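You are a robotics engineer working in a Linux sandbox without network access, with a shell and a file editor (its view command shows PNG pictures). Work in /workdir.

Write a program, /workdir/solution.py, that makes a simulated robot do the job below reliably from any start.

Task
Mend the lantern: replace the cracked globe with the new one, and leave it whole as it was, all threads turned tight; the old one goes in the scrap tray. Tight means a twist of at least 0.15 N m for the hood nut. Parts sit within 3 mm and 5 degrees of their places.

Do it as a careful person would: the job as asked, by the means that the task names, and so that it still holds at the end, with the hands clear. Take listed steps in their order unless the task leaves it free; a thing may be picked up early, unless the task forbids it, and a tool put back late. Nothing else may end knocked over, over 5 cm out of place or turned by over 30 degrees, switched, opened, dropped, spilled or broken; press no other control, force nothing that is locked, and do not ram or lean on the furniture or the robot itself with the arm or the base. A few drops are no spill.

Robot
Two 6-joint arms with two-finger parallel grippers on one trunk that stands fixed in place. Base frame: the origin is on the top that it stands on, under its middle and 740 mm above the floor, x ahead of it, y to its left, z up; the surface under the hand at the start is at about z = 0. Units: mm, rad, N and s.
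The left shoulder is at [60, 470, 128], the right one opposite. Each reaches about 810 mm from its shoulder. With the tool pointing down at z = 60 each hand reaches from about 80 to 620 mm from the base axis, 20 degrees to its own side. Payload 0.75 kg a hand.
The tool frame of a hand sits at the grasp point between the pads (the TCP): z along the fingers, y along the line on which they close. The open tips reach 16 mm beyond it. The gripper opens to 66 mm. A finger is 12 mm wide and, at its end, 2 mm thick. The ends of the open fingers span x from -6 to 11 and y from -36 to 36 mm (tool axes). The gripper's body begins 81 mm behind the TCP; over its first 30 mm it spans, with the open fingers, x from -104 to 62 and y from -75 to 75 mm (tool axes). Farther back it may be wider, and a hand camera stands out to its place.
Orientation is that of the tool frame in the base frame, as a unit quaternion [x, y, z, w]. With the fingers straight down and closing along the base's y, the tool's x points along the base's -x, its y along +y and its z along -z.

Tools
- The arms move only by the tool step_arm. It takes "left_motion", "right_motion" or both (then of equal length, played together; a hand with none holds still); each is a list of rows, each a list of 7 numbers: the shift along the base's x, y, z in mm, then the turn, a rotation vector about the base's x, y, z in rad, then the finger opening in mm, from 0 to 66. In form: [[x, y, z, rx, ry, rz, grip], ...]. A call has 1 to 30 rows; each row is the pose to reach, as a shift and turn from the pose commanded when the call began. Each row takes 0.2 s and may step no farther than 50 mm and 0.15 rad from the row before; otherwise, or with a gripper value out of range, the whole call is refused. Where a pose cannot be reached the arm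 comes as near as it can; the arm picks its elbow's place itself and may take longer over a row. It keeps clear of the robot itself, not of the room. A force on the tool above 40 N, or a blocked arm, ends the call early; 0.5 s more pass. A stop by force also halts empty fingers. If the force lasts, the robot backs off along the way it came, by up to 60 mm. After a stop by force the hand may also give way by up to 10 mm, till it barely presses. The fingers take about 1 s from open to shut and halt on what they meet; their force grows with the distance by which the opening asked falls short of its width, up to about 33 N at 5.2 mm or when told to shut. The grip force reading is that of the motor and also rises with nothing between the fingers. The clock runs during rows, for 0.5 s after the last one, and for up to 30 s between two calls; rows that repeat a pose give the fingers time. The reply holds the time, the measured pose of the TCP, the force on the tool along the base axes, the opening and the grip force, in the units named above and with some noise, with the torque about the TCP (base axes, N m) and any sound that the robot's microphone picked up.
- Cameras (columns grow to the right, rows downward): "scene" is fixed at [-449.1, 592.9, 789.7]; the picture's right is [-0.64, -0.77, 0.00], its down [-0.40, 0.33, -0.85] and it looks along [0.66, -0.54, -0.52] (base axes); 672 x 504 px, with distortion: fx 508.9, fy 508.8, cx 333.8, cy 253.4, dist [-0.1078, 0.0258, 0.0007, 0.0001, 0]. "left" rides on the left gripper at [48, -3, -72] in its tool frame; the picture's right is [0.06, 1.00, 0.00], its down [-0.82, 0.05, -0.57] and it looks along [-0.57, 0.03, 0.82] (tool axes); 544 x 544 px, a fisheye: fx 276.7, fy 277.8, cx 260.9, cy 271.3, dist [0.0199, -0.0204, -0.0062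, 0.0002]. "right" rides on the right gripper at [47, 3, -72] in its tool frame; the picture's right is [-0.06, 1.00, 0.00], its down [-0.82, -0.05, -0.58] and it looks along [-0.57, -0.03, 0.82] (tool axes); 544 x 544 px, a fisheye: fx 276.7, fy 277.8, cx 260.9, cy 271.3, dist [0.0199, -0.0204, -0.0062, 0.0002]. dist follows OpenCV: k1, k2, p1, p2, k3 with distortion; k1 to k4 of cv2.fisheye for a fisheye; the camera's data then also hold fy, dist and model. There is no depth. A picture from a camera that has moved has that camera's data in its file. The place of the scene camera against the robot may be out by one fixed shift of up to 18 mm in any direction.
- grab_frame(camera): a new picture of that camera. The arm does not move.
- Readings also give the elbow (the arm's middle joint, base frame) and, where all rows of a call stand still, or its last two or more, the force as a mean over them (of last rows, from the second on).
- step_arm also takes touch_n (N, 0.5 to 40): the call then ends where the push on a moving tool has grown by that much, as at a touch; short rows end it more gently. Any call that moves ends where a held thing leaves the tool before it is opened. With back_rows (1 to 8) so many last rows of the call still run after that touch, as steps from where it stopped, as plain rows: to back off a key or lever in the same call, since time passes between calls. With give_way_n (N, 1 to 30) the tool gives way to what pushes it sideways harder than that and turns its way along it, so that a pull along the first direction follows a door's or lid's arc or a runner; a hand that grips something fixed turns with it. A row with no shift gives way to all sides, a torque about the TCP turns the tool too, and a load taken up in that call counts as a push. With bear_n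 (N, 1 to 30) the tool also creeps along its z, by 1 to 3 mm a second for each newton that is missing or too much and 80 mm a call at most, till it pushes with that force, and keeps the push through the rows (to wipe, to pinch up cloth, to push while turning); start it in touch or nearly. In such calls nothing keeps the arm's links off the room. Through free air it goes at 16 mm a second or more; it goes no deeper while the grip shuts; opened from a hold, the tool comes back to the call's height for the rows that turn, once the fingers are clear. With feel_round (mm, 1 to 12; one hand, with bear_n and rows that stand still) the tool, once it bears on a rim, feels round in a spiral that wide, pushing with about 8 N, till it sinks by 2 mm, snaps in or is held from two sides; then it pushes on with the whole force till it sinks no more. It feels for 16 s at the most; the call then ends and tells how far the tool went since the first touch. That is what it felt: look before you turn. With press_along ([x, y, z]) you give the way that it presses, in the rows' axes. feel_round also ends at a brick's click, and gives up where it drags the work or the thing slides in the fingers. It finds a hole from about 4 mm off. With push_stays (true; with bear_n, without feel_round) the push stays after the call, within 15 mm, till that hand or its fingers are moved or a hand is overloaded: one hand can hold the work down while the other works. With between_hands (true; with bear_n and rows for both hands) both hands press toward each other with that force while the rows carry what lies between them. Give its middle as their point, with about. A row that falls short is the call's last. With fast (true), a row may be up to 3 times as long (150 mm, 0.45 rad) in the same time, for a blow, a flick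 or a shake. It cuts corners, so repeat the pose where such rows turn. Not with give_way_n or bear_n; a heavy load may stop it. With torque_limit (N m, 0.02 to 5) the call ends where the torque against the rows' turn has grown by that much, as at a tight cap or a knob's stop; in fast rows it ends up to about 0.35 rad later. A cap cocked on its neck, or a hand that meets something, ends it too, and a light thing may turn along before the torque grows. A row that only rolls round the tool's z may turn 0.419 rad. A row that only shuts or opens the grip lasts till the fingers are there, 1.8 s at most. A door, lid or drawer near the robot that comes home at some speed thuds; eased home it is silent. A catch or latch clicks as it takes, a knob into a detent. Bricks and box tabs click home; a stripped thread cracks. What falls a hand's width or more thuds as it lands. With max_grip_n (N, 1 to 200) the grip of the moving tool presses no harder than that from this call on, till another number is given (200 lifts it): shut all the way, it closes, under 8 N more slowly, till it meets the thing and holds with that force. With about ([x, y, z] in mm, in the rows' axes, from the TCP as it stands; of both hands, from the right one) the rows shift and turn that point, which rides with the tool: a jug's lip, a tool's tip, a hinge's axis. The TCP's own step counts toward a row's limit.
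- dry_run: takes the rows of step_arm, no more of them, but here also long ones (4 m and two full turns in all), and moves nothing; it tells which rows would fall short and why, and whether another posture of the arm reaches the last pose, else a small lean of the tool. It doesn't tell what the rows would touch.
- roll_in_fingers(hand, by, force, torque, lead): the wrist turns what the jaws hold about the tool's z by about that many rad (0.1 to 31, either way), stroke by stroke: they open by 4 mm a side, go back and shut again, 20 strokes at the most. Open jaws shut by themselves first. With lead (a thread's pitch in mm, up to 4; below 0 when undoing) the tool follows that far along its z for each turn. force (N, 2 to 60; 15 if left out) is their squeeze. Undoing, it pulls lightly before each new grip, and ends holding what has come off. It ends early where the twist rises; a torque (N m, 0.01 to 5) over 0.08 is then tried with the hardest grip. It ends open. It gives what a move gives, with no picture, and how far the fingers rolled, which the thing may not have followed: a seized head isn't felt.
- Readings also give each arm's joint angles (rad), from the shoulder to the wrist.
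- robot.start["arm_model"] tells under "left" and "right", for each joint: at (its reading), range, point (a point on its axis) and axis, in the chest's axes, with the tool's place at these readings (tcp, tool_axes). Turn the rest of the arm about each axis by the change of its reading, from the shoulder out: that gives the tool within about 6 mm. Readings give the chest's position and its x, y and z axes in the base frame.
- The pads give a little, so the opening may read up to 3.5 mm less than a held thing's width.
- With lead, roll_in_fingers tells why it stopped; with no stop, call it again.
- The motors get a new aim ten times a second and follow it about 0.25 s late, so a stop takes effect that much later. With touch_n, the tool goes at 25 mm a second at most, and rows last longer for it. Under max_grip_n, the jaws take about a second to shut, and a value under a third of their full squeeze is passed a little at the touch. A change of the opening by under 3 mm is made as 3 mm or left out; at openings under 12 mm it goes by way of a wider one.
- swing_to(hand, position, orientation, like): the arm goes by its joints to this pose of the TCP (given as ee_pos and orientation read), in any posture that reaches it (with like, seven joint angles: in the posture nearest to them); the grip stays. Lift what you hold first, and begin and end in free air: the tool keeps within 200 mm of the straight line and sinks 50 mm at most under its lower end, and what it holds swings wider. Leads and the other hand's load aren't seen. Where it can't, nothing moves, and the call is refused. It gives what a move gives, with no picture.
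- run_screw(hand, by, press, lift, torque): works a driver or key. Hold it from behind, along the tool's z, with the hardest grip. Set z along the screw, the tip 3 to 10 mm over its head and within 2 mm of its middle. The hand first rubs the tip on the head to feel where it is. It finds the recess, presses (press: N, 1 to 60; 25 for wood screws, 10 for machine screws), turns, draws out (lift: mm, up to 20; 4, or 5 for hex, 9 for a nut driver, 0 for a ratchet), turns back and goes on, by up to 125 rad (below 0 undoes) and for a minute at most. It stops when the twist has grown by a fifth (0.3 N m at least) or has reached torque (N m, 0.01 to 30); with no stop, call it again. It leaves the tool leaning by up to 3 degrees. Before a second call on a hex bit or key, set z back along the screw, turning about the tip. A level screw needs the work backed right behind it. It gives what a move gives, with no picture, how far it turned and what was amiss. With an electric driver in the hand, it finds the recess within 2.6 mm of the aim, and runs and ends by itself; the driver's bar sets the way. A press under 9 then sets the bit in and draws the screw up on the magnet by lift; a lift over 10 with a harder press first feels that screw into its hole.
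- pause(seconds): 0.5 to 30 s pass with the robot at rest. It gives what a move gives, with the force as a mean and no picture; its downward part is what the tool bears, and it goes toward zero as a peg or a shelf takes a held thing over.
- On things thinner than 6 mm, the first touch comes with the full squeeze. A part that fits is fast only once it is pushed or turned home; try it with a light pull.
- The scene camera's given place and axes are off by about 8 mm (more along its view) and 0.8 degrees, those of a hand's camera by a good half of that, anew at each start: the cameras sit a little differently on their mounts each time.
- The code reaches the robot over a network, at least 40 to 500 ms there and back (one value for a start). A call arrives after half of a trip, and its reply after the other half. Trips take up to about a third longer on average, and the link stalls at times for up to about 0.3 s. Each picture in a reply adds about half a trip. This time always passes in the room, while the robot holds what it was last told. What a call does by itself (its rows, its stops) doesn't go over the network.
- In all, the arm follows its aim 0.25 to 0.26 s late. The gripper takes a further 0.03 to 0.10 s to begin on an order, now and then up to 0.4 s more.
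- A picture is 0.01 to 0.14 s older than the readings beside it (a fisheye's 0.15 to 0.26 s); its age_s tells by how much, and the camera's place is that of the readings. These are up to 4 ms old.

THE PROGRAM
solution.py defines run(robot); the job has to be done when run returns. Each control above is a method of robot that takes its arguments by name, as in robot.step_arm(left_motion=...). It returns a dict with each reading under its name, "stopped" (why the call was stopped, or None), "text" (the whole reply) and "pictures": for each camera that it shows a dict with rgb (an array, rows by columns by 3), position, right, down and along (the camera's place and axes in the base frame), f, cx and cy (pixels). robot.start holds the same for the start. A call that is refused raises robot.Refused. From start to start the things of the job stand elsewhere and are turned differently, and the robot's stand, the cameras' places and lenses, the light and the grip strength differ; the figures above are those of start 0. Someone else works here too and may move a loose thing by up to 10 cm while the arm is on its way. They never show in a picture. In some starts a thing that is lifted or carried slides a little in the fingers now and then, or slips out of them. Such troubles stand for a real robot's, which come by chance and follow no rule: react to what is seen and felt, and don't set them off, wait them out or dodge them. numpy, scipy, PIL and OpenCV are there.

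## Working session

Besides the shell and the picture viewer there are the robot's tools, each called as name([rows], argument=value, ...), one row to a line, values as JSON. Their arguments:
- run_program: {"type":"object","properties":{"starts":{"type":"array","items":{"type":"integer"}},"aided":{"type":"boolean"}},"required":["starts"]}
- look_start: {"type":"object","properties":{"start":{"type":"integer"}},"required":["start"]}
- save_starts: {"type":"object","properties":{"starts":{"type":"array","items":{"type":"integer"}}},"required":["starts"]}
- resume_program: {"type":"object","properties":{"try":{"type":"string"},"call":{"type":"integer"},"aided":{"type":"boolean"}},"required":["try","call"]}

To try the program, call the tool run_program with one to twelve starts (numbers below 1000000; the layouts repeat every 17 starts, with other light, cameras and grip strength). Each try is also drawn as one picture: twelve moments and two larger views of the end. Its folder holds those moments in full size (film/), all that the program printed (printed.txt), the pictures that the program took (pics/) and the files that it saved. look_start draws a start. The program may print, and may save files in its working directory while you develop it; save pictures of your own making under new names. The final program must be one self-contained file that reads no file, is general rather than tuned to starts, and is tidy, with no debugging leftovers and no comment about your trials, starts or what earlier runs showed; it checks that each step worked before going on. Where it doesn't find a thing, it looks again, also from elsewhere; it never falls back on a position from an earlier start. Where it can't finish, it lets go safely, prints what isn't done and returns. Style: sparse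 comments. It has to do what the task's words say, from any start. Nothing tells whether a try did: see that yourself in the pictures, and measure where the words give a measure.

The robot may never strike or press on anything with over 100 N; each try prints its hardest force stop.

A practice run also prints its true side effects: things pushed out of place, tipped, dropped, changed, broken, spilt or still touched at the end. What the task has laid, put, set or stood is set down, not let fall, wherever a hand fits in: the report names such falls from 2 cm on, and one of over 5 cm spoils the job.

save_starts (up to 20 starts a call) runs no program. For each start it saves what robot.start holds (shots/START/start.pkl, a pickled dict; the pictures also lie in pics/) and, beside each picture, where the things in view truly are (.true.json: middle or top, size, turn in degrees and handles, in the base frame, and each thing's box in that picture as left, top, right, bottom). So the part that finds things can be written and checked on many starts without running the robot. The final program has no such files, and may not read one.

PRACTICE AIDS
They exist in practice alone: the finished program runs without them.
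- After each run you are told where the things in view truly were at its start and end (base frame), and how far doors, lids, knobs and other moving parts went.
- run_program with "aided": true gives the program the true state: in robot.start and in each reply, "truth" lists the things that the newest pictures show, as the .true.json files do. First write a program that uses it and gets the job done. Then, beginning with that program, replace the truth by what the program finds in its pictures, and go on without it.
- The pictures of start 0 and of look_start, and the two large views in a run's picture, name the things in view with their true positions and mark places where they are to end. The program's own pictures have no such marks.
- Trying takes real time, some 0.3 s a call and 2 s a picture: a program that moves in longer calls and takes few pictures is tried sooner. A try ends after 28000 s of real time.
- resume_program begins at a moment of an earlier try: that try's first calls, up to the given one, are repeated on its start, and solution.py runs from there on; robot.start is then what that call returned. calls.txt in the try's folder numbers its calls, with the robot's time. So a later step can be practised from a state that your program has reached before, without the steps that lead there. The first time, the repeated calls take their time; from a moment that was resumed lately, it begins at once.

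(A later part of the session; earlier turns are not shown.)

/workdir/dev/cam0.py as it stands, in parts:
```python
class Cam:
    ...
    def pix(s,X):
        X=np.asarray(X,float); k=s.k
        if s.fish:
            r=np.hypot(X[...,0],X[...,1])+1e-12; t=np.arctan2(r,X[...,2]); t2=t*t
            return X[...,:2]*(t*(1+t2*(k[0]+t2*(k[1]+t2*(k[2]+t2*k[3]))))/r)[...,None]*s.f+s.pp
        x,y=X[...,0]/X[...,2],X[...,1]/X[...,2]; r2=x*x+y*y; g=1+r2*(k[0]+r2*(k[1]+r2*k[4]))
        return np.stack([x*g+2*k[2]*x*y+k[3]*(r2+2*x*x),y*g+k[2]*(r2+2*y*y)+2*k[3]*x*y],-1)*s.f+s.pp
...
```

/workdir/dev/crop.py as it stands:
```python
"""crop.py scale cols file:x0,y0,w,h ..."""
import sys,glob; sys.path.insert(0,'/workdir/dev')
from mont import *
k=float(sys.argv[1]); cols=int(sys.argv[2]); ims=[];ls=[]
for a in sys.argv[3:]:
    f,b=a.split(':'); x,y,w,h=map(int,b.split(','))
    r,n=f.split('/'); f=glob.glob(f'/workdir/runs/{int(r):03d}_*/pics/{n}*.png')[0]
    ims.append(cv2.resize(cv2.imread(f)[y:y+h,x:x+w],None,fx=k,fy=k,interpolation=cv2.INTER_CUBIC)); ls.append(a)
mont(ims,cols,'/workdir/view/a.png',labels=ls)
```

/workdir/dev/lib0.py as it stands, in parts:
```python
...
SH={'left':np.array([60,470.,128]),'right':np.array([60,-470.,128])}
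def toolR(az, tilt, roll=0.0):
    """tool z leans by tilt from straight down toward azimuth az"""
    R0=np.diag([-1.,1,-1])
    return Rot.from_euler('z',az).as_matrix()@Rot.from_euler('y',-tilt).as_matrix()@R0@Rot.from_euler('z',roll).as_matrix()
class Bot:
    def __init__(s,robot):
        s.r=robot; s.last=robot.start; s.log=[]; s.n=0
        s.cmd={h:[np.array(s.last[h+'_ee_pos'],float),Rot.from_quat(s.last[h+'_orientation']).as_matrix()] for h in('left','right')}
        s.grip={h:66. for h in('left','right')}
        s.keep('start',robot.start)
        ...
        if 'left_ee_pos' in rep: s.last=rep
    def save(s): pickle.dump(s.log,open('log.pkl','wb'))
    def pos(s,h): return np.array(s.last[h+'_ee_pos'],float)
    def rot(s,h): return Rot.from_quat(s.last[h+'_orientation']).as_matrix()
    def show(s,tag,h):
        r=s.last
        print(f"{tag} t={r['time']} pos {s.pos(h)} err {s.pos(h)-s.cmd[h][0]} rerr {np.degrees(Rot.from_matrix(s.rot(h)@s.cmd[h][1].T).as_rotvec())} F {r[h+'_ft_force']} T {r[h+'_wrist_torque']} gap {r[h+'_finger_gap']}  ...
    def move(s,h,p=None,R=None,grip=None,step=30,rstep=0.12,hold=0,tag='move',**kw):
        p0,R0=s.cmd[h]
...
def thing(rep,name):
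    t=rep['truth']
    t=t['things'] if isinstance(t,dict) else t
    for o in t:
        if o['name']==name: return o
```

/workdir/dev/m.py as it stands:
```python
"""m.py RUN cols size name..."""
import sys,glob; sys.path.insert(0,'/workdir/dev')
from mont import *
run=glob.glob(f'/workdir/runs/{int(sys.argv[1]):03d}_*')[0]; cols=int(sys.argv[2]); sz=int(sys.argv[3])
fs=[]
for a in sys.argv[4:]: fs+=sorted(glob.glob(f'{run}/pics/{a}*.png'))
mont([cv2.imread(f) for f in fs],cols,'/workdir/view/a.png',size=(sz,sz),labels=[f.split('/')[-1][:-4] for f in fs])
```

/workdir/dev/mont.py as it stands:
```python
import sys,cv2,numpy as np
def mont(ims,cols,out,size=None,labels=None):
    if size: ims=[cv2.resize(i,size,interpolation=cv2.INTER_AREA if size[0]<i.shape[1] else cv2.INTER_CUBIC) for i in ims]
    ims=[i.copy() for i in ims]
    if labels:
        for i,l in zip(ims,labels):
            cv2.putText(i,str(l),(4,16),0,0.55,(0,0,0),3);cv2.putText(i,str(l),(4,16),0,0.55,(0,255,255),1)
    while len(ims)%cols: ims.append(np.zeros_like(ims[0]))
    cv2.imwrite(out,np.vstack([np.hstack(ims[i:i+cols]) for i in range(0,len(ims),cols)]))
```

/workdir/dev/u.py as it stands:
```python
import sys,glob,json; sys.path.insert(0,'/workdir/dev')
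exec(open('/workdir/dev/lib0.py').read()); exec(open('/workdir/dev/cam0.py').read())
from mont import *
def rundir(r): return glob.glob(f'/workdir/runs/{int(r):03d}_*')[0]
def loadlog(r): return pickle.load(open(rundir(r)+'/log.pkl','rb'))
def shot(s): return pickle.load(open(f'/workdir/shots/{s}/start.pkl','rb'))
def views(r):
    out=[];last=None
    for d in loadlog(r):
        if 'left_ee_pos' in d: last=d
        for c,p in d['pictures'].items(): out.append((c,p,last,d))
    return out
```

View /workdir/view/a.png

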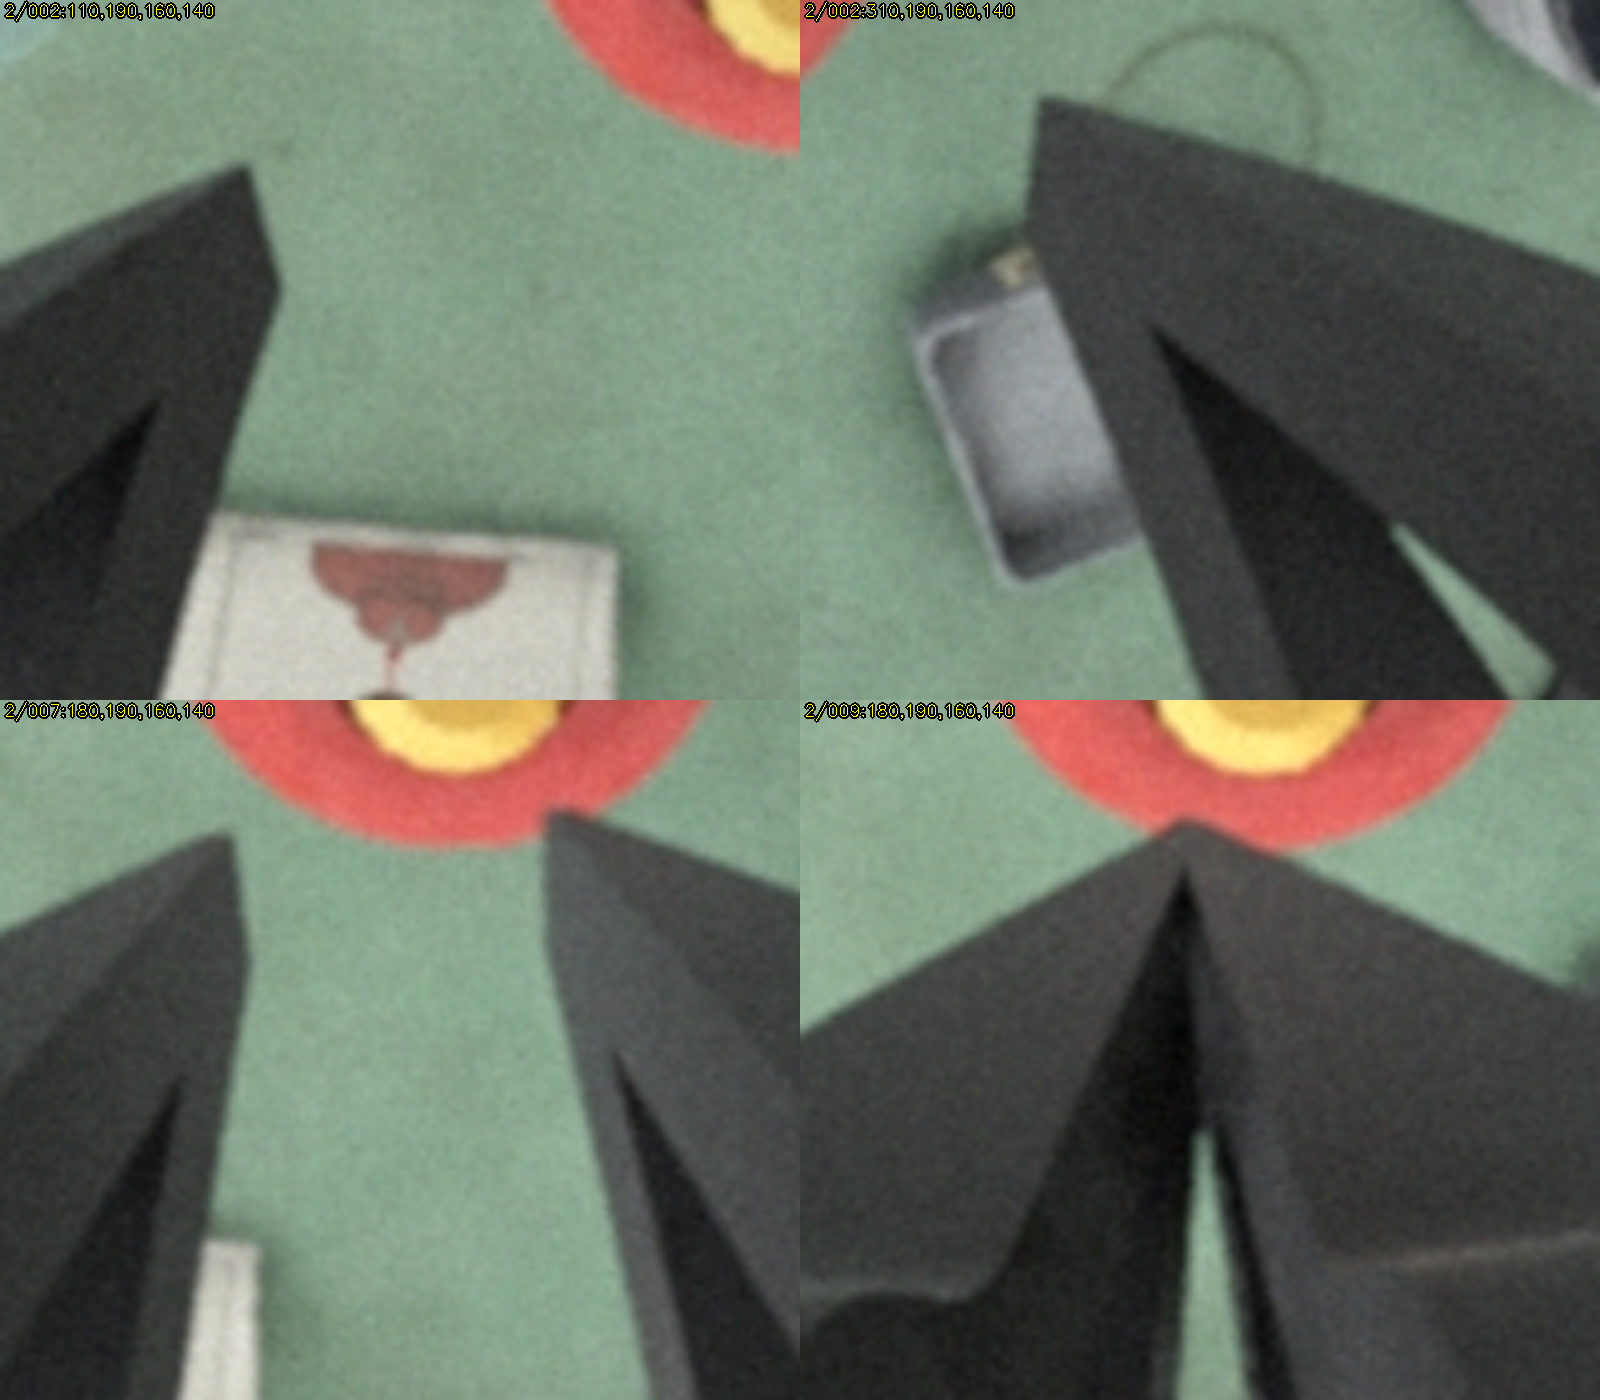

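```bash
cd /workdir && cat > dev/fingfit.py <<'EOF'
exec(open('/workdir/dev/u.py').read())
from scipy.optimize import least_squares
from scipy.ndimage import gaussian_filter1d
def profiles(img,uv,nrm,offs,half=1):
    tan=nrm[:,::-1]*[1,-1]; acc=0
    for t in range(-half,half+1):
        P=(uv[:,None]+nrm[:,None]*offs[None,:,None]+t*tan[:,None]).astype(np.float32)
        acc=acc+cv2.remap(img,P[...,0],P[...,1],cv2.INTER_LINEAR)
    return acc/(2*half+1)
def edges(img,uv,nrm,reach):
    offs=np.arange(-reach-3,reach+3.01,.5); pr=profiles(img,uv,nrm,offs)
    g=gaussian_filter1d(pr.mean(2),2,axis=1,order=1)[:,6:-6]*2
    ins=pr[:,:-12].max(2)
    sc=g*(ins<110); i=sc[:,1:-1].argmax(1)+1; n=np.arange(len(uv))
    a,b,c=g[n,i-1],g[n,i],g[n,i+1]; ok=(b>=a)&(b>=c)&(sc[n,i]>6)
    d=offs[6:-6][i]+.5*.5*(a-c)/np.minimum(a-2*b+c,-1e-6)
    return uv+nrm*d[:,None],ok
def outline(m,gap):
    w,zt,y0,cx,cy,t,dx,dy=m
    P=[];T=[]
    for s in(-1,1):
        g=gap/2+y0
        A=np.array([w,s*g,zt]);B=np.array([-w,s*g,zt]);C=np.array([cx,s*(g+cy),zt-60]);A2=np.array([w,s*(g+t),zt]);D=np.array([dx,s*(g+dy),zt-30])
        for p,q,f in((D,A2,np.linspace(0,.9,14)),(A,B,np.linspace(.2,.8,6)),(B,C,np.linspace(.06,1,20))):
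            P.append(p+(q-p)*f[:,None]);T.append(np.tile((q-p)/np.linalg.norm(q-p)*-s,(len(f),1)))
    return np.vstack(P),np.vstack(T)
def px(cam,Rm,c,P): return cam.pix((P-c)@Rm)
def normals(cam,Rm,c,P,T):
    uv=px(cam,Rm,c,P);t=px(cam,Rm,c,P+.1*T)-uv;t/=np.linalg.norm(t,axis=1)[:,None]
    return uv,t[:,::-1]*[1,-1]
G=[]
def add(items):
    cs=[];Rs=[];L=[]
    for c,p,rd in items:
        cam=Cam(p); Rt=Rot.from_quat(rd[c+'_orientation']).as_matrix(); t=np.array(rd[c+'_ee_pos'])
        cs.append(Rt.T@(cam.c-t));Rs.append(Rt.T@cam.R);L.append((cam,p['rgb'].astype(np.float32),rd[c+'_finger_gap']))
    G.append(dict(h=c,c0=np.array([47.4,2.9,-71.5] if c=='right' else [47.5,-2.8,-72.2]),R0=Rot.from_matrix(Rs).mean().as_matrix(),L=L))
add([(c,p,rd) for c,p,rd,d in views(2) if c=='right' and rd['right_finger_gap']>10])
for s in range(17):
    d=shot(s)
    for c in('left','right'): add([(c,d['pictures'][c],d)])
m=np.array([5.5,11,0.5,-6,1,1.5,20,12.]); X=np.zeros((len(G),6))
def pose(g,x): return g['R0']@Rot.from_rotvec(np.radians(x[3:])).as_matrix(),g['c0']+x[:3]
def coarse():
  for g,x in zip(G,X):
    cam,img,gap=g['L'][0]; gr=cv2.GaussianBlur(np.minimum(img.max(2),130),(0,0),2); P,T=outline(m,gap); k=P[:,2]>m[1]-16; best=(-1e9,)
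    for dz in(-4,0,4):
      for dx in np.arange(-10,10.1,1):
        for dy in np.arange(-8,8.1,1):
            uv,n=normals(cam,g['R0'],g['c0']+[dx,dy,dz],P[k],T[k]); pr=profiles(gr,uv,n,np.array([-3,3.]),0)
            best=max(best,((pr[:,1]-pr[:,0]).mean(),dx,dy,dz))
    x[:3]=best[1:]
coarse()
for reach in(14,10,6,4,3,2,2):
    O=[]
    for g,x in zip(G,X):
        O.append([edges(img,*normals(cam,*pose(g,x),*outline(m,gap)),reach)+(normals(cam,*pose(g,x),*outline(m,gap))[1],) for cam,img,gap in g['L']])
    def res(v,raw=False):
        m=v[:8];X=v[8:].reshape(-1,6);r=[]
        for g,x,o in zip(G,X,O):
            for (cam,img,gap),(e,ok,n) in zip(g['L'],o):
                q=((px(cam,*pose(g,x),outline(m,gap)[0])-e)*n).sum(1)
                r.append(np.where(ok,q,np.nan) if raw else q[ok])
        if raw: return np.array(r)
        r=np.concatenate(r)/.3; r=np.sign(r)*np.sqrt(np.log1p(r*r/reach))*np.sqrt(reach)
        return np.concatenate([r,(X/[2.5,2.5,2.5,.3,.3,.3]).ravel()])
    v=least_squares(res,np.r_[m,X.ravel()],max_nfev=6).x; m=v[:8];X=v[8:].reshape(-1,6)
    print(reach,m,np.nanmedian(abs(res(v,1))))
print(np.nanmedian(res(v,1),0))
for g,x in zip(G,X): print(g['h'],x)
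print(X.mean(0),X.std(0))
ims=[]
for g,x in list(zip(G,X))[:6]:
    cam,img,gap=g['L'][0]; im=img[:,:,::-1].astype(np.uint8).copy()
    for u in px(cam,*pose(g,x),outline(m,gap)[0]): cv2.circle(im,tuple(np.round(u).astype(int)),1,(0,0,255),-1)
    ims.append(im[150:500])
mont(ims,3,'/workdir/view/a.png')
EOF
time python3 dev/fingfit.py
```

```text
14 [  5.31  14.3    0.16 -22.22   4.85   1.89  11.27  17.47] 0.1602406224441597
10 [  4.93  13.97   0.06 -26.52   6.06   2.12  11.03  14.67] 0.09432485869700703
6 [  4.87  13.96   0.06 -26.61   6.07   2.48  11.07  14.86] 0.0767561854148059
4 [  4.87  13.95   0.06 -26.6    6.07   2.46  11.08  14.84] 0.07100526235719405
3 [  4.87  13.96   0.06 -26.58   6.06   2.47  11.09  14.82] 0.07006467290235963
2 [  4.87  13.96   0.06 -26.56   6.05   2.49  11.09  14.82] 0.06886997664774637
2 [  4.87  13.96   0.06 -26.55   6.05   2.5   11.1   14.81] 0.0690867476145068
[ 0.   -0.01  0.01  0.02  0.01 -0.03 -0.01 -0.    0.01  0.    0.01 -0.02 -0.   -0.    0.05  0.01 -0.   -0.03 -0.04 -0.01  0.03  0.04  0.04  0.03  0.03  0.01  0.02  0.01 -0.   -0.04 -0.05 -0.   -0.
 -0.01  0.04  0.03  0.02  0.02  0.01 -0.03  0.02 -0.01 -0.03 -0.02 -0.   -0.01 -0.02 -0.04  0.03 -0.01 -0.04 -0.03 -0.03 -0.01  0.09  0.06  0.01  0.01 -0.02 -0.05 -0.04 -0.03 -0.01  0.03 -0.01 -0.05
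 -0.01 -0.02 -0.   -0.01 -0.01  0.01 -0.02 -0.03 -0.    0.01  0.01  0.01  0.02  0.04]
right [-6.87  0.38  3.73 -0.4   0.02  0.7 ]
left [-2.   -1.65  0.49  0.14  0.15 -0.19]
right [-9.3  -4.33  2.35 -0.02 -0.45  0.  ]
left [-2.23 -3.06  2.61 -0.76  0.24 -0.07]
right [-5.46  2.87 -2.87 -0.26 -0.03 -0.08]
left [-8.42 -0.52  8.08  0.25  0.8  -0.05]
right [ 3.49 -0.89  0.43  0.15 -0.16  0.4 ]
left [ 2.54  0.53 -4.1  -0.47  0.36 -0.28]
right [-6.25 -1.18 -3.22 -0.38  0.05  0.26]
left [-1.03 -1.1   4.02 -0.02  0.31  0.13]
right [-4.07 -0.94  0.43 -0.26 -0.21 -0.02]
left [-6.39  1.26  5.9  -0.14  0.54 -0.21]
right [-2.33  2.61 -5.05 -0.11 -0.03  0.3 ]
left [-2.47  5.5   2.32 -0.21 -1.19  1.27]
right [-6.86  0.36  3.8  -0.38  0.08  0.68]
left [-5.2  -2.09 -6.33 -0.08 -0.19 -0.  ]
right [-11.07   0.14  -0.01  -0.13  -0.12  -0.33]
left [-9.21 -2.41  4.81 -0.05  0.25 -0.11]
right [-3.08 -4.4  -2.71 -0.17 -0.6   0.27]
left [-0.38 -4.57 -5.63 -0.43 -0.11 -0.16]
right [-2.6  -3.78 -1.21 -0.37 -0.04  0.  ]
left [-2.37  2.55 -6.32 -0.09  0.29  0.3 ]
right [-0.65 -0.23  5.19  0.19 -0.04  0.16]
left [-9.25  5.51  8.72 -0.01  0.47  0.31]
right [-5.43  0.56 -3.75 -0.27  0.3   0.17]
left [-1.01 -4.5   3.15 -0.04  1.8  -1.13]
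right [ 0.29  1.75 -6.57  0.23  0.32 -0.16]
left [-4.6  -4.06  0.11 -0.09  0.08  0.1 ]
right [-5.4   1.18  9.13  0.19 -0.12  0.36]
left [-7.68  0.07  3.12  0.15  0.5   0.19]
right [-3.8   2.68 -5.49 -0.39 -0.04  0.29]
left [-6.65 -0.95 -2.11  0.34  0.3   0.08]
right [ -1.04  -0.64 -14.9   -0.06  -0.24  -0.37]
left [-3.56  4.57 -2.34  0.47  0.3  -0.17]
right [-1.94  0.47  4.23 -0.12 -0.32  0.11]
[-4.06 -0.24  0.   -0.1   0.09  0.08] [3.37 2.69 5.1  0.26 0.46 0.38]
real	0m53.578s
user	1m0.799s
sys	0m0.461s
```

```bash
cd /workdir && cat > dev/e2.py <<'EOF'
def run(robot):
    b=Bot(robot)
    def look(h):
        b.look(h)
    try:
        L=np.array(thing(robot.start,'hood nut')['centre']); L[2]=0
        home={'left':np.array([250,420,330.]),'right':np.array([230,-400,370.])}
        for h in ('right','left'):
            az=np.arctan2(*(L-SH[h])[1::-1]); u=np.array([np.cos(az),np.sin(az),0]); v=np.array([-u[1],u[0],0])
            Z=np.array([0,0,1.])
            if h=='right':
                b.move(h,L+Z*330,toolR(az,0),hold=2); look(h)
                for r in (0,.8,1.6,2.4,2.9,2.4,1.6,.8,0,-.8,-1.6,-2.4,-2.9,-1.6,0):
                    b.move(h,L+Z*285,toolR(az,0,r),hold=2); look(h)
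                for d in (u*40,-u*40,-u*80,v*50,-v*50):
                    b.move(h,L+Z*300+d,toolR(az,0),hold=2); look(h)
            for back,z,t in ((120,330,30),(60,290,30),(90,250,45),(110,200,45),(130,150,45),(130,120,60),(100,180,60),(80,230,60),(80,230,75),(100,200,90),(150,300,60)):
                b.move(h,L-u*back+Z*z,toolR(az,np.radians(t)),hold=2); look(h)
            b.move(h,home[h],toolR(0,0),hold=2); look(h)
    finally:
        b.save()
EOF
cat dev/lib0.py dev/e2.py > solution.py
```

```text
(no output)
```

run_program(starts=[5,15], aided=true)

```text
start 5: the program ran to its end; ended at 105 s after 90 calls; force stops 0; side effects: none; picture: runs/003_start5/film.png
truly, at the start (base frame, mm): canister lantern middle [256.0, -134.0, 118.0], turned -68.0 degrees; new globe middle [82.0, -221.0, 35.0], turned -15.0 degrees; lantern hood middle [243.0, -139.0, 206.0], turned -68.0 degrees; hood nut middle [243.0, -139.0, 232.0], turned -68.0 degrees; cracked globe middle [243.0, -139.0, 159.0], turned -68.0 degrees; scrap tray top [287.0, 79.0, 4.0], turned -122.0 degrees; leaflet middle [463.0, -509.0, 133.0], turned -93.0 degrees
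truly, at the end (base frame, mm): canister lantern middle [256.0, -134.0, 118.0], turned -68.0 degrees; new globe middle [82.0, -221.0, 35.0], turned -15.0 degrees; lantern hood middle [243.0, -139.0, 206.0], turned -68.0 degrees; hood nut middle [243.0, -139.0, 232.0], turned -68.0 degrees; cracked globe middle [243.0, -139.0, 159.0], turned -68.0 degrees; scrap tray top [287.0, 79.0, 4.0], turned -122.0 degrees; leaflet middle [463.0, -509.0, 133.0], turned -93.0 degrees
-0.461, 0.0, 1.524, 0.003, 2.079, 0.386] stop None 
move t=82.0 pos [209.2 -23.8 322.8] err [ 0.73  0.28 -7.2 ] rerr [0.81 0.33 0.39] F [-4.2, 10.7, -6.8] T [0.02, 0.0, 0.11] gap 66.0 gf 0.1 q [1.278, 0.258, 0.0, 0.993, -0.002, 1.384, 0.005] stop None 
move t=83.9 pos [226.2 -80.3 281.7] err [ 0.47  1.24 -8.3 ] rerr [0.79 0.31 0.32] F [-3.4, 13.3, -7.0] T [-0.08, -0.02, 0.07] gap 66.0 gf 0.0 q [1.278, 0.482, 0.0, 0.784, 0.0, 1.368, 0.003] stop None 
move t=85.7 pos [218.6 -54.5 235.3] err [  1.5   -1.69 -14.7 ] rerr [1.49 0.21 0.27] F [3.4, -10.0, 1.7] T [0.13, 0.01, -0.1] gap 66.0 gf 0.0 q [1.279, 0.18, 0.0, 1.499, -0.009, 0.705, 0.009] stop None 
move t=87.4 pos [212.4 -33.9 187.2] err [  1.06  -0.25 -12.8 ] rerr [1.4  0.28 0.23] F [4.0, -9.1, 0.5] T [0.14, 0.01, -0.07] gap 66.0 gf 0.0 q [1.279, 0.14, 0.0, 1.717, -0.012, 0.524, 0.01] stop None 
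move t=89.0 pos [206.  -13.2 139.1] err [  0.41   1.3  -10.9 ] rerr [1.15 0.2  0.34] F [3.0, -8.0, -0.2] T [0.15, -0.06, -0.05] gap 66.0 gf 0.0 q [1.279, 0.131, 0.0, 1.902, -0.021, 0.344, 0.021] stop None 
move t=90.9 pos [205.6 -13.5 119.6] err [ 0.01  1.   -0.4 ] rerr [-0.06  0.03  0.25] F [0.0, -1.4, 4.4] T [0.18, 0.04, -0.02] gap 66.0 gf 0.1 q [1.279, 0.154, 0.0, 2.131, 0.017, -0.19, -0.016] stop None 
move t=92.8 pos [213.6 -39.2 162. ] err [ -0.62   4.03 -18.  ] rerr [1.63 0.75 0.26] F [-0.4, 0.3, -4.7] T [-0.1, -0.03, -0.01] gap 66.0 gf 0.0 q [1.278, 0.143, 0.0, 1.948, 0.005, 0.035, 0.002] stop None 
move t=94.4 pos [219.4 -60.5 210.9] err [ -0.58   1.88 -19.1 ] rerr [1.66 0.53 0.2 ] F [0.9, 1.5, -4.5] T [-0.12, -0.05, -0.06] gap 66.0 gf 0.1 q [1.281, 0.141, 0.0, 1.77, -0.019, 0.215, 0.021] stop None 
move t=96.4 pos [220.1 -62.6 219.6] err [  0.12  -0.22 -10.4 ] rerr [ 0.93 -0.    0.2 ] F [1.5, -6.0, 0.5] T [0.17, -0.03, 0.01] gap 66.0 gf 0.1 q [1.281, 0.136, 0.0, 1.929, 0.019, -0.215, -0.023] stop None 
move t=98.3 pos [214.2 -43.5 198.6] err [-0.02 -0.27 -1.4 ] rerr [ 0.1  -0.28  0.12] F [0.9, -2.2, 2.9] T [0.15, -0.02, 0.05] gap 66.0 gf 0.1 q [1.281, 0.215, 0.0, 2.131, 0.005, -0.773, -0.009] stop None 
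move t=100.5 pos [199.3   4.2 285. ] err [ -0.53  -0.45 -15.  ] rerr [1.58 0.33 0.04] F [0.3, 0.6, -4.8] T [-0.14, -0.05, -0.05] gap 66.0 gf 0.0 q [1.283, -0.133, 0.0, 1.85, -0.014, 0.407, 0.01] stop None 
move t=104.6 pos [247.3 420.  329.7] err [-2.7  0.  -0.3] rerr [0.23 0.   0.  ] F [-4.4, -0.3, -5.9] T [-0.08, -0.09, 0.05] gap 66.0 gf 0.0 q [0.265, -0.48, 0.0, 1.684, -0.003, 1.941, 0.264] stop None

start 15: the program ran to its end; ended at 96 s after 90 calls; force stops 0; side effects: none; picture: runs/003_start15/film.png
truly, at the start (base frame, mm): canister lantern middle [281.0, -140.0, 118.0], turned -87.0 degrees; new globe middle [203.0, -285.0, 35.0], turned -75.0 degrees; lantern hood middle [267.0, -140.0, 206.0], turned -87.0 degrees; hood nut middle [267.0, -140.0, 232.0], turned -87.0 degrees; cracked globe middle [267.0, -140.0, 159.0], turned -87.0 degrees; scrap tray top [277.0, 100.0, 4.0], turned -69.0 degrees; leaflet middle [451.0, -486.0, 133.0], turned -85.0 degrees
truly, at the end (base frame, mm): canister lantern middle [281.0, -140.0, 118.0], turned -87.0 degrees; new globe middle [203.0, -285.0, 35.0], turned -75.0 degrees; lantern hood middle [267.0, -140.0, 206.0], turned -87.0 degrees; hood nut middle [267.0, -140.0, 232.0], turned -87.0 degrees; cracked globe middle [267.0, -140.0, 159.0], turned -87.0 degrees; scrap tray top [277.0, 100.0, 4.0], turned -69.0 degrees; leaflet middle [451.0, -486.0, 133.0], turned -85.0 degrees
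, -0.586, 0.0, 1.799, 0.005, 1.941, 0.305] stop None 
move t=74.9 pos [229.6 -24.3 322.5] err [ 1.16  2.06 -7.5 ] rerr [0.83 0.58 0.52] F [-3.7, 11.3, -6.9] T [0.08, 0.03, 0.08] gap 66.1 gf 0.1 q [1.239, 0.29, 0.0, 0.946, 0.002, 1.401, 0.005] stop None 
move t=76.6 pos [248.7 -81.2 282.6] err [ 0.98  1.98 -7.4 ] rerr [0.82 0.56 0.45] F [-5.1, 14.7, -7.9] T [-0.12, -0.04, 0.1] gap 66.1 gf 0.1 q [1.239, 0.529, 0.0, 0.702, 0.002, 1.405, 0.003] stop None 
move t=78.3 pos [240.6 -55.5 234.4] err [  2.52  -0.73 -15.6 ] rerr [1.14 0.63 0.18] F [3.7, -10.7, 2.1] T [0.1, 0.12, 0.04] gap 66.1 gf 0.0 q [1.237, 0.204, 0.0, 1.47, 0.007, 0.705, -0.003] stop None 
move t=79.8 pos [234.1 -35.3 185.3] err [  2.45   0.53 -14.7 ] rerr [1.14 0.45 0.18] F [4.0, -8.7, 0.6] T [0.15, 0.09, 0.05] gap 66.1 gf 0.1 q [1.237, 0.168, 0.0, 1.689, 0.005, 0.524, -0.005] stop None 
move t=81.2 pos [227.4 -15.5 137.9] err [  2.17   1.39 -12.1 ] rerr [1.09 0.3  0.06] F [2.4, -6.1, -0.9] T [0.0, 0.01, -0.03] gap 66.1 gf 0.1 q [1.239, 0.159, 0.0, 1.871, 0.003, 0.346, -0.007] stop None 
move t=82.9 pos [226.6 -14.7 118.6] err [ 1.37  2.19 -1.4 ] rerr [-0.19  0.21  0.39] F [1.2, -0.4, 3.1] T [0.12, 0.08, 0.01] gap 66.1 gf 0.0 q [1.239, 0.176, 0.0, 2.1, 0.0, -0.182, 0.005] stop None 
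move t=84.6 pos [233.4 -41.8 159.5] err [ -1.47   3.5  -20.5 ] rerr [ 1.75  0.76 -0.03] F [0.5, 0.2, -4.8] T [-0.07, -0.09, 0.0] gap 66.1 gf 0.1 q [1.243, 0.173, 0.0, 1.915, 0.023, 0.04, -0.021] stop None 
move t=86.0 pos [241.5 -62.6 209.6] err [  0.21   1.64 -20.4 ] rerr [1.86 0.94 0.26] F [-0.2, 0.2, -5.5] T [-0.12, 0.01, 0.04] gap 66.1 gf 0.1 q [1.243, 0.171, 0.0, 1.733, -0.002, 0.225, 0.009] stop None 
move t=87.7 pos [242.7 -64.4 219.1] err [  1.41  -0.16 -10.9 ] rerr [0.7  0.59 0.2 ] F [3.1, -5.2, -0.1] T [0.05, 0.09, -0.02] gap 66.1 gf 0.1 q [1.243, 0.164, 0.0, 1.894, 0.009, -0.208, -0.003] stop None 
move t=89.4 pos [236.2 -44.3 198.2] err [ 1.33  1.   -1.8 ] rerr [-0.03 -0.18  0.3 ] F [0.5, -1.4, 2.9] T [0.19, 0.02, 0.03] gap 66.1 gf 0.0 q [1.241, 0.234, 0.0, 2.101, 0.002, -0.764, -0.007] stop None 
move t=91.5 pos [218.2   1.5 282.6] err [ -0.6   -0.54 -17.4 ] rerr [ 1.75  0.5  -0.15] F [-0.2, -0.2, -5.0] T [-0.07, -0.13, -0.05] gap 66.1 gf 0.0 q [1.244, -0.105, 0.0, 1.824, 0.0, 0.407, -0.003] stop None 
move t=95.5 pos [247.3 419.  328.3] err [-2.7 -1.  -1.7] rerr [ 0.11  0.34 -0.11] F [-3.8, -1.6, -5.3] T [-0.04, -0.07, 0.11] gap 66.1 gf 0.1 q [0.267, -0.478, 0.0, 1.686, -0.002, 1.941, 0.264] stop None
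```

```bash
cd /workdir && python3 - <<'EOF'
import re
s=open('dev/lib0.py').read()
s=s.replace("r.get('sound',''))","r.get('sound',''),file=s.tr,flush=True)").replace("s.r=robot; s.last","s.tr=open('trace.txt','w'); s.r=robot; s.last")
open('dev/lib0.py','w').write(s)
s=open('dev/u.py').read()
s=s.replace("def rundir(r): return glob.glob(f'/workdir/runs/{int(r):03d}_*')[0]\n","")
open('dev/u.py','w').write(s)
open('dev/mont.py','a').write('''
import glob
def rundir(r):
    a=str(r).split('.')
    return sorted(glob.glob(f'/workdir/runs/{int(a[0]):03d}_'+(f'start{a[1]}' if len(a)>1 else '*')))[0]
''')
s=open('dev/m.py').read().replace("glob.glob(f'/workdir/runs/{int(sys.argv[1]):03d}_*')[0]","rundir(sys.argv[1])"); open('dev/m.py','w').write(s)
s=open('dev/crop.py').read().replace("f'/workdir/runs/{int(r):03d}_*/pics/{n}*.png'","f'{rundir(r)}/pics/{n}*.png'"); open('dev/crop.py','w').write(s)
EOF
python3 - <<'EOF'
exec(open('/workdir/dev/u.py').read())
V=views('3.15')
idx=[3,5,7,19,21,24,25,26,27,28,29,30,31,32,34,37,38,40,42,43]
mont([V[i][1]['rgb'][:,:,::-1] for i in idx],5,'/workdir/view/a.png',size=(380,380),labels=idx)
EOF
```

```text
(no output)
```

View /workdir/view/a.png

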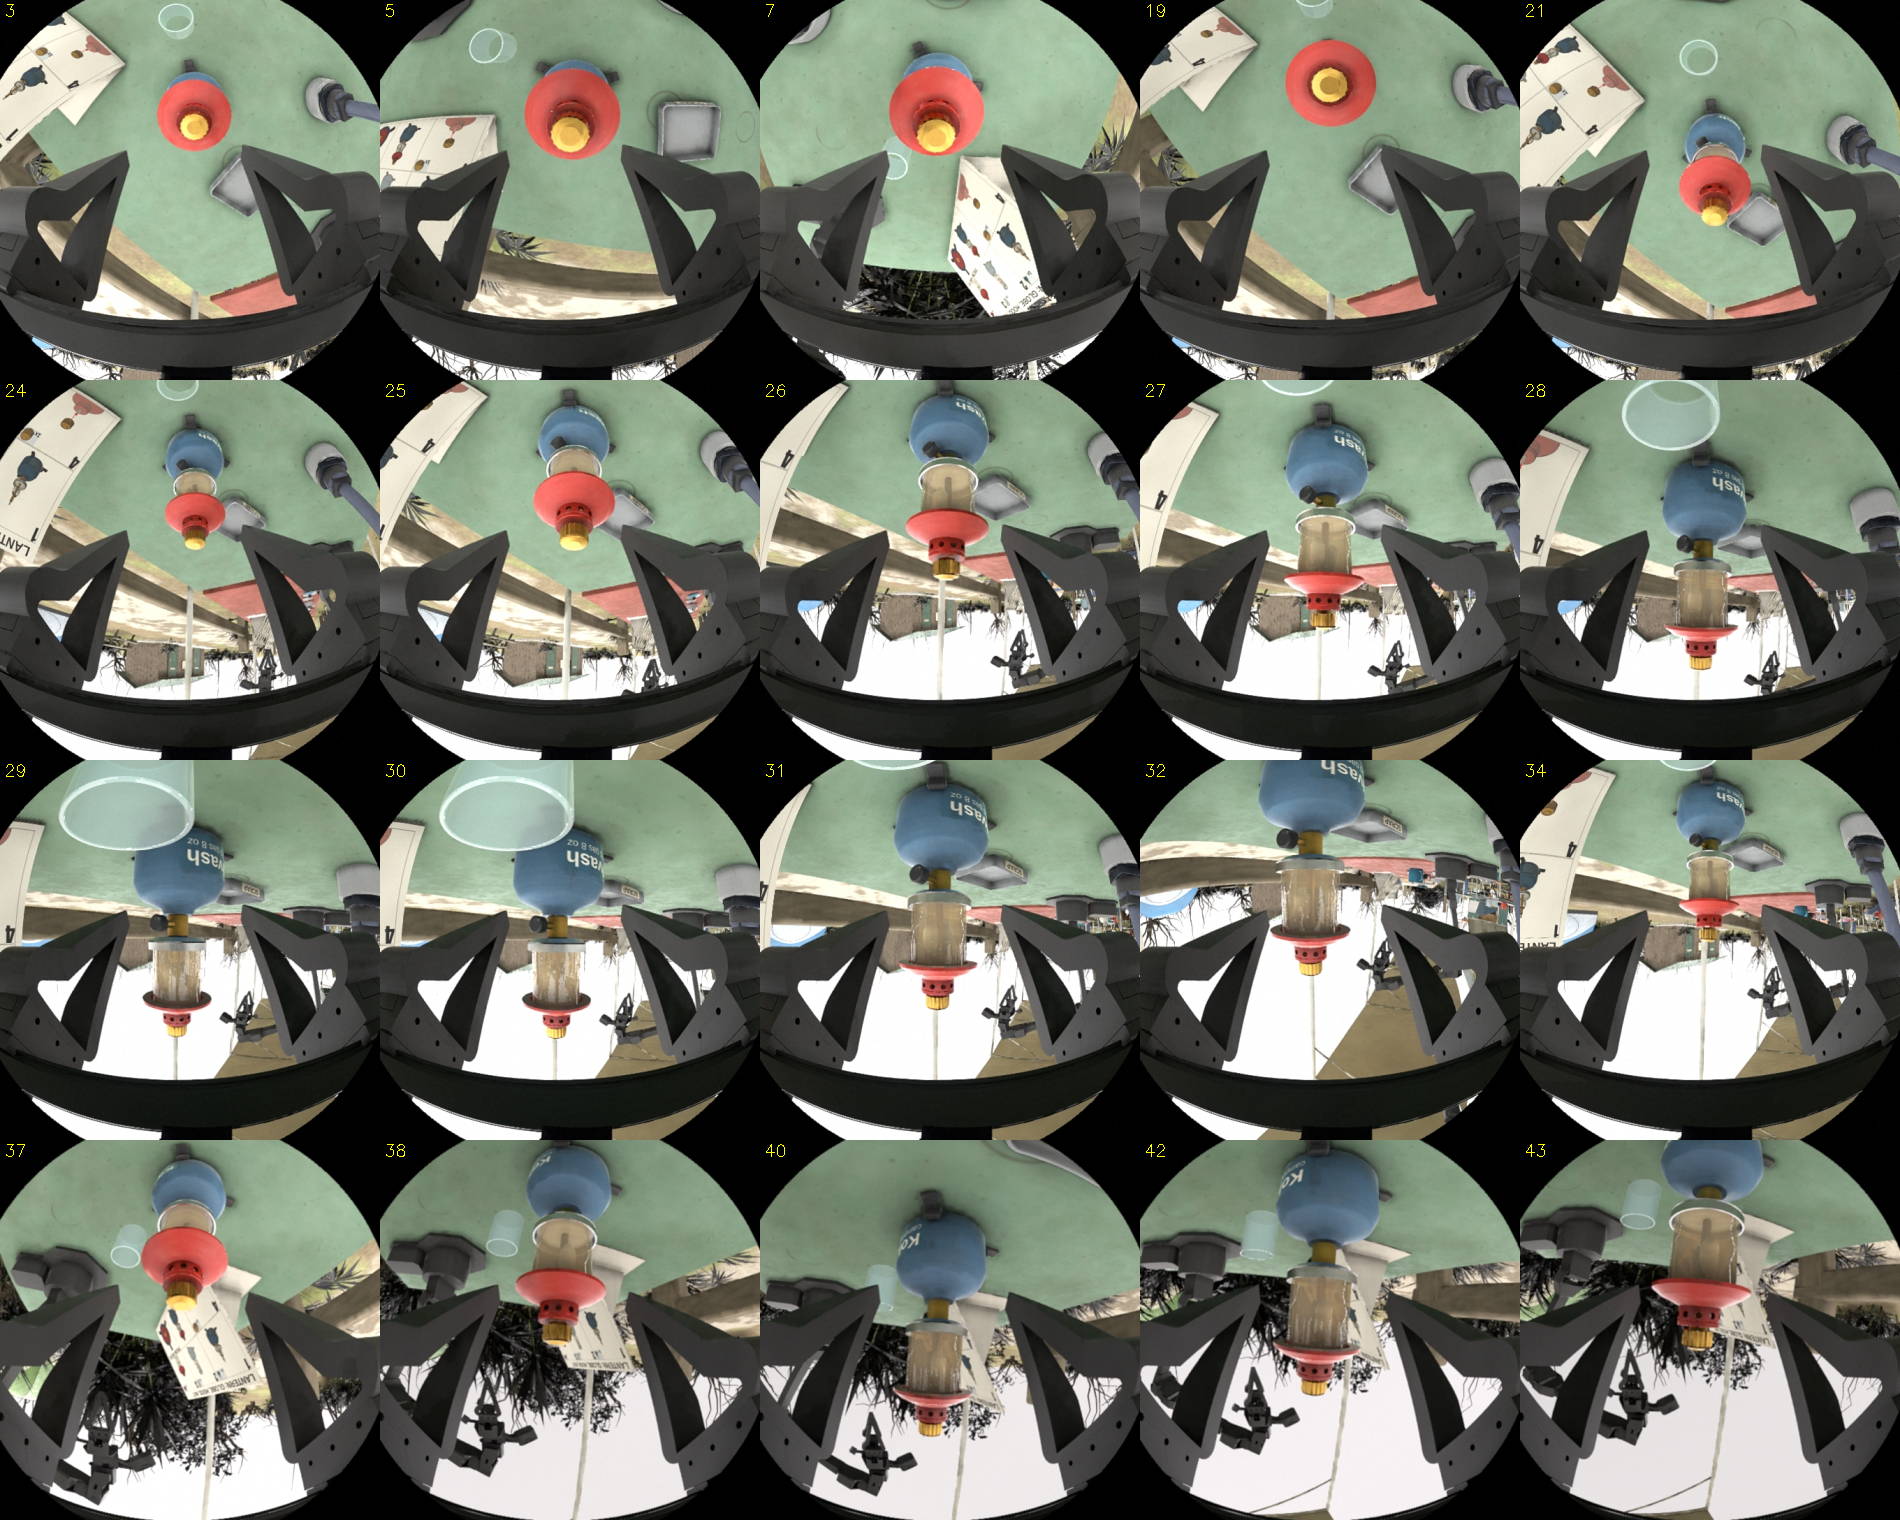

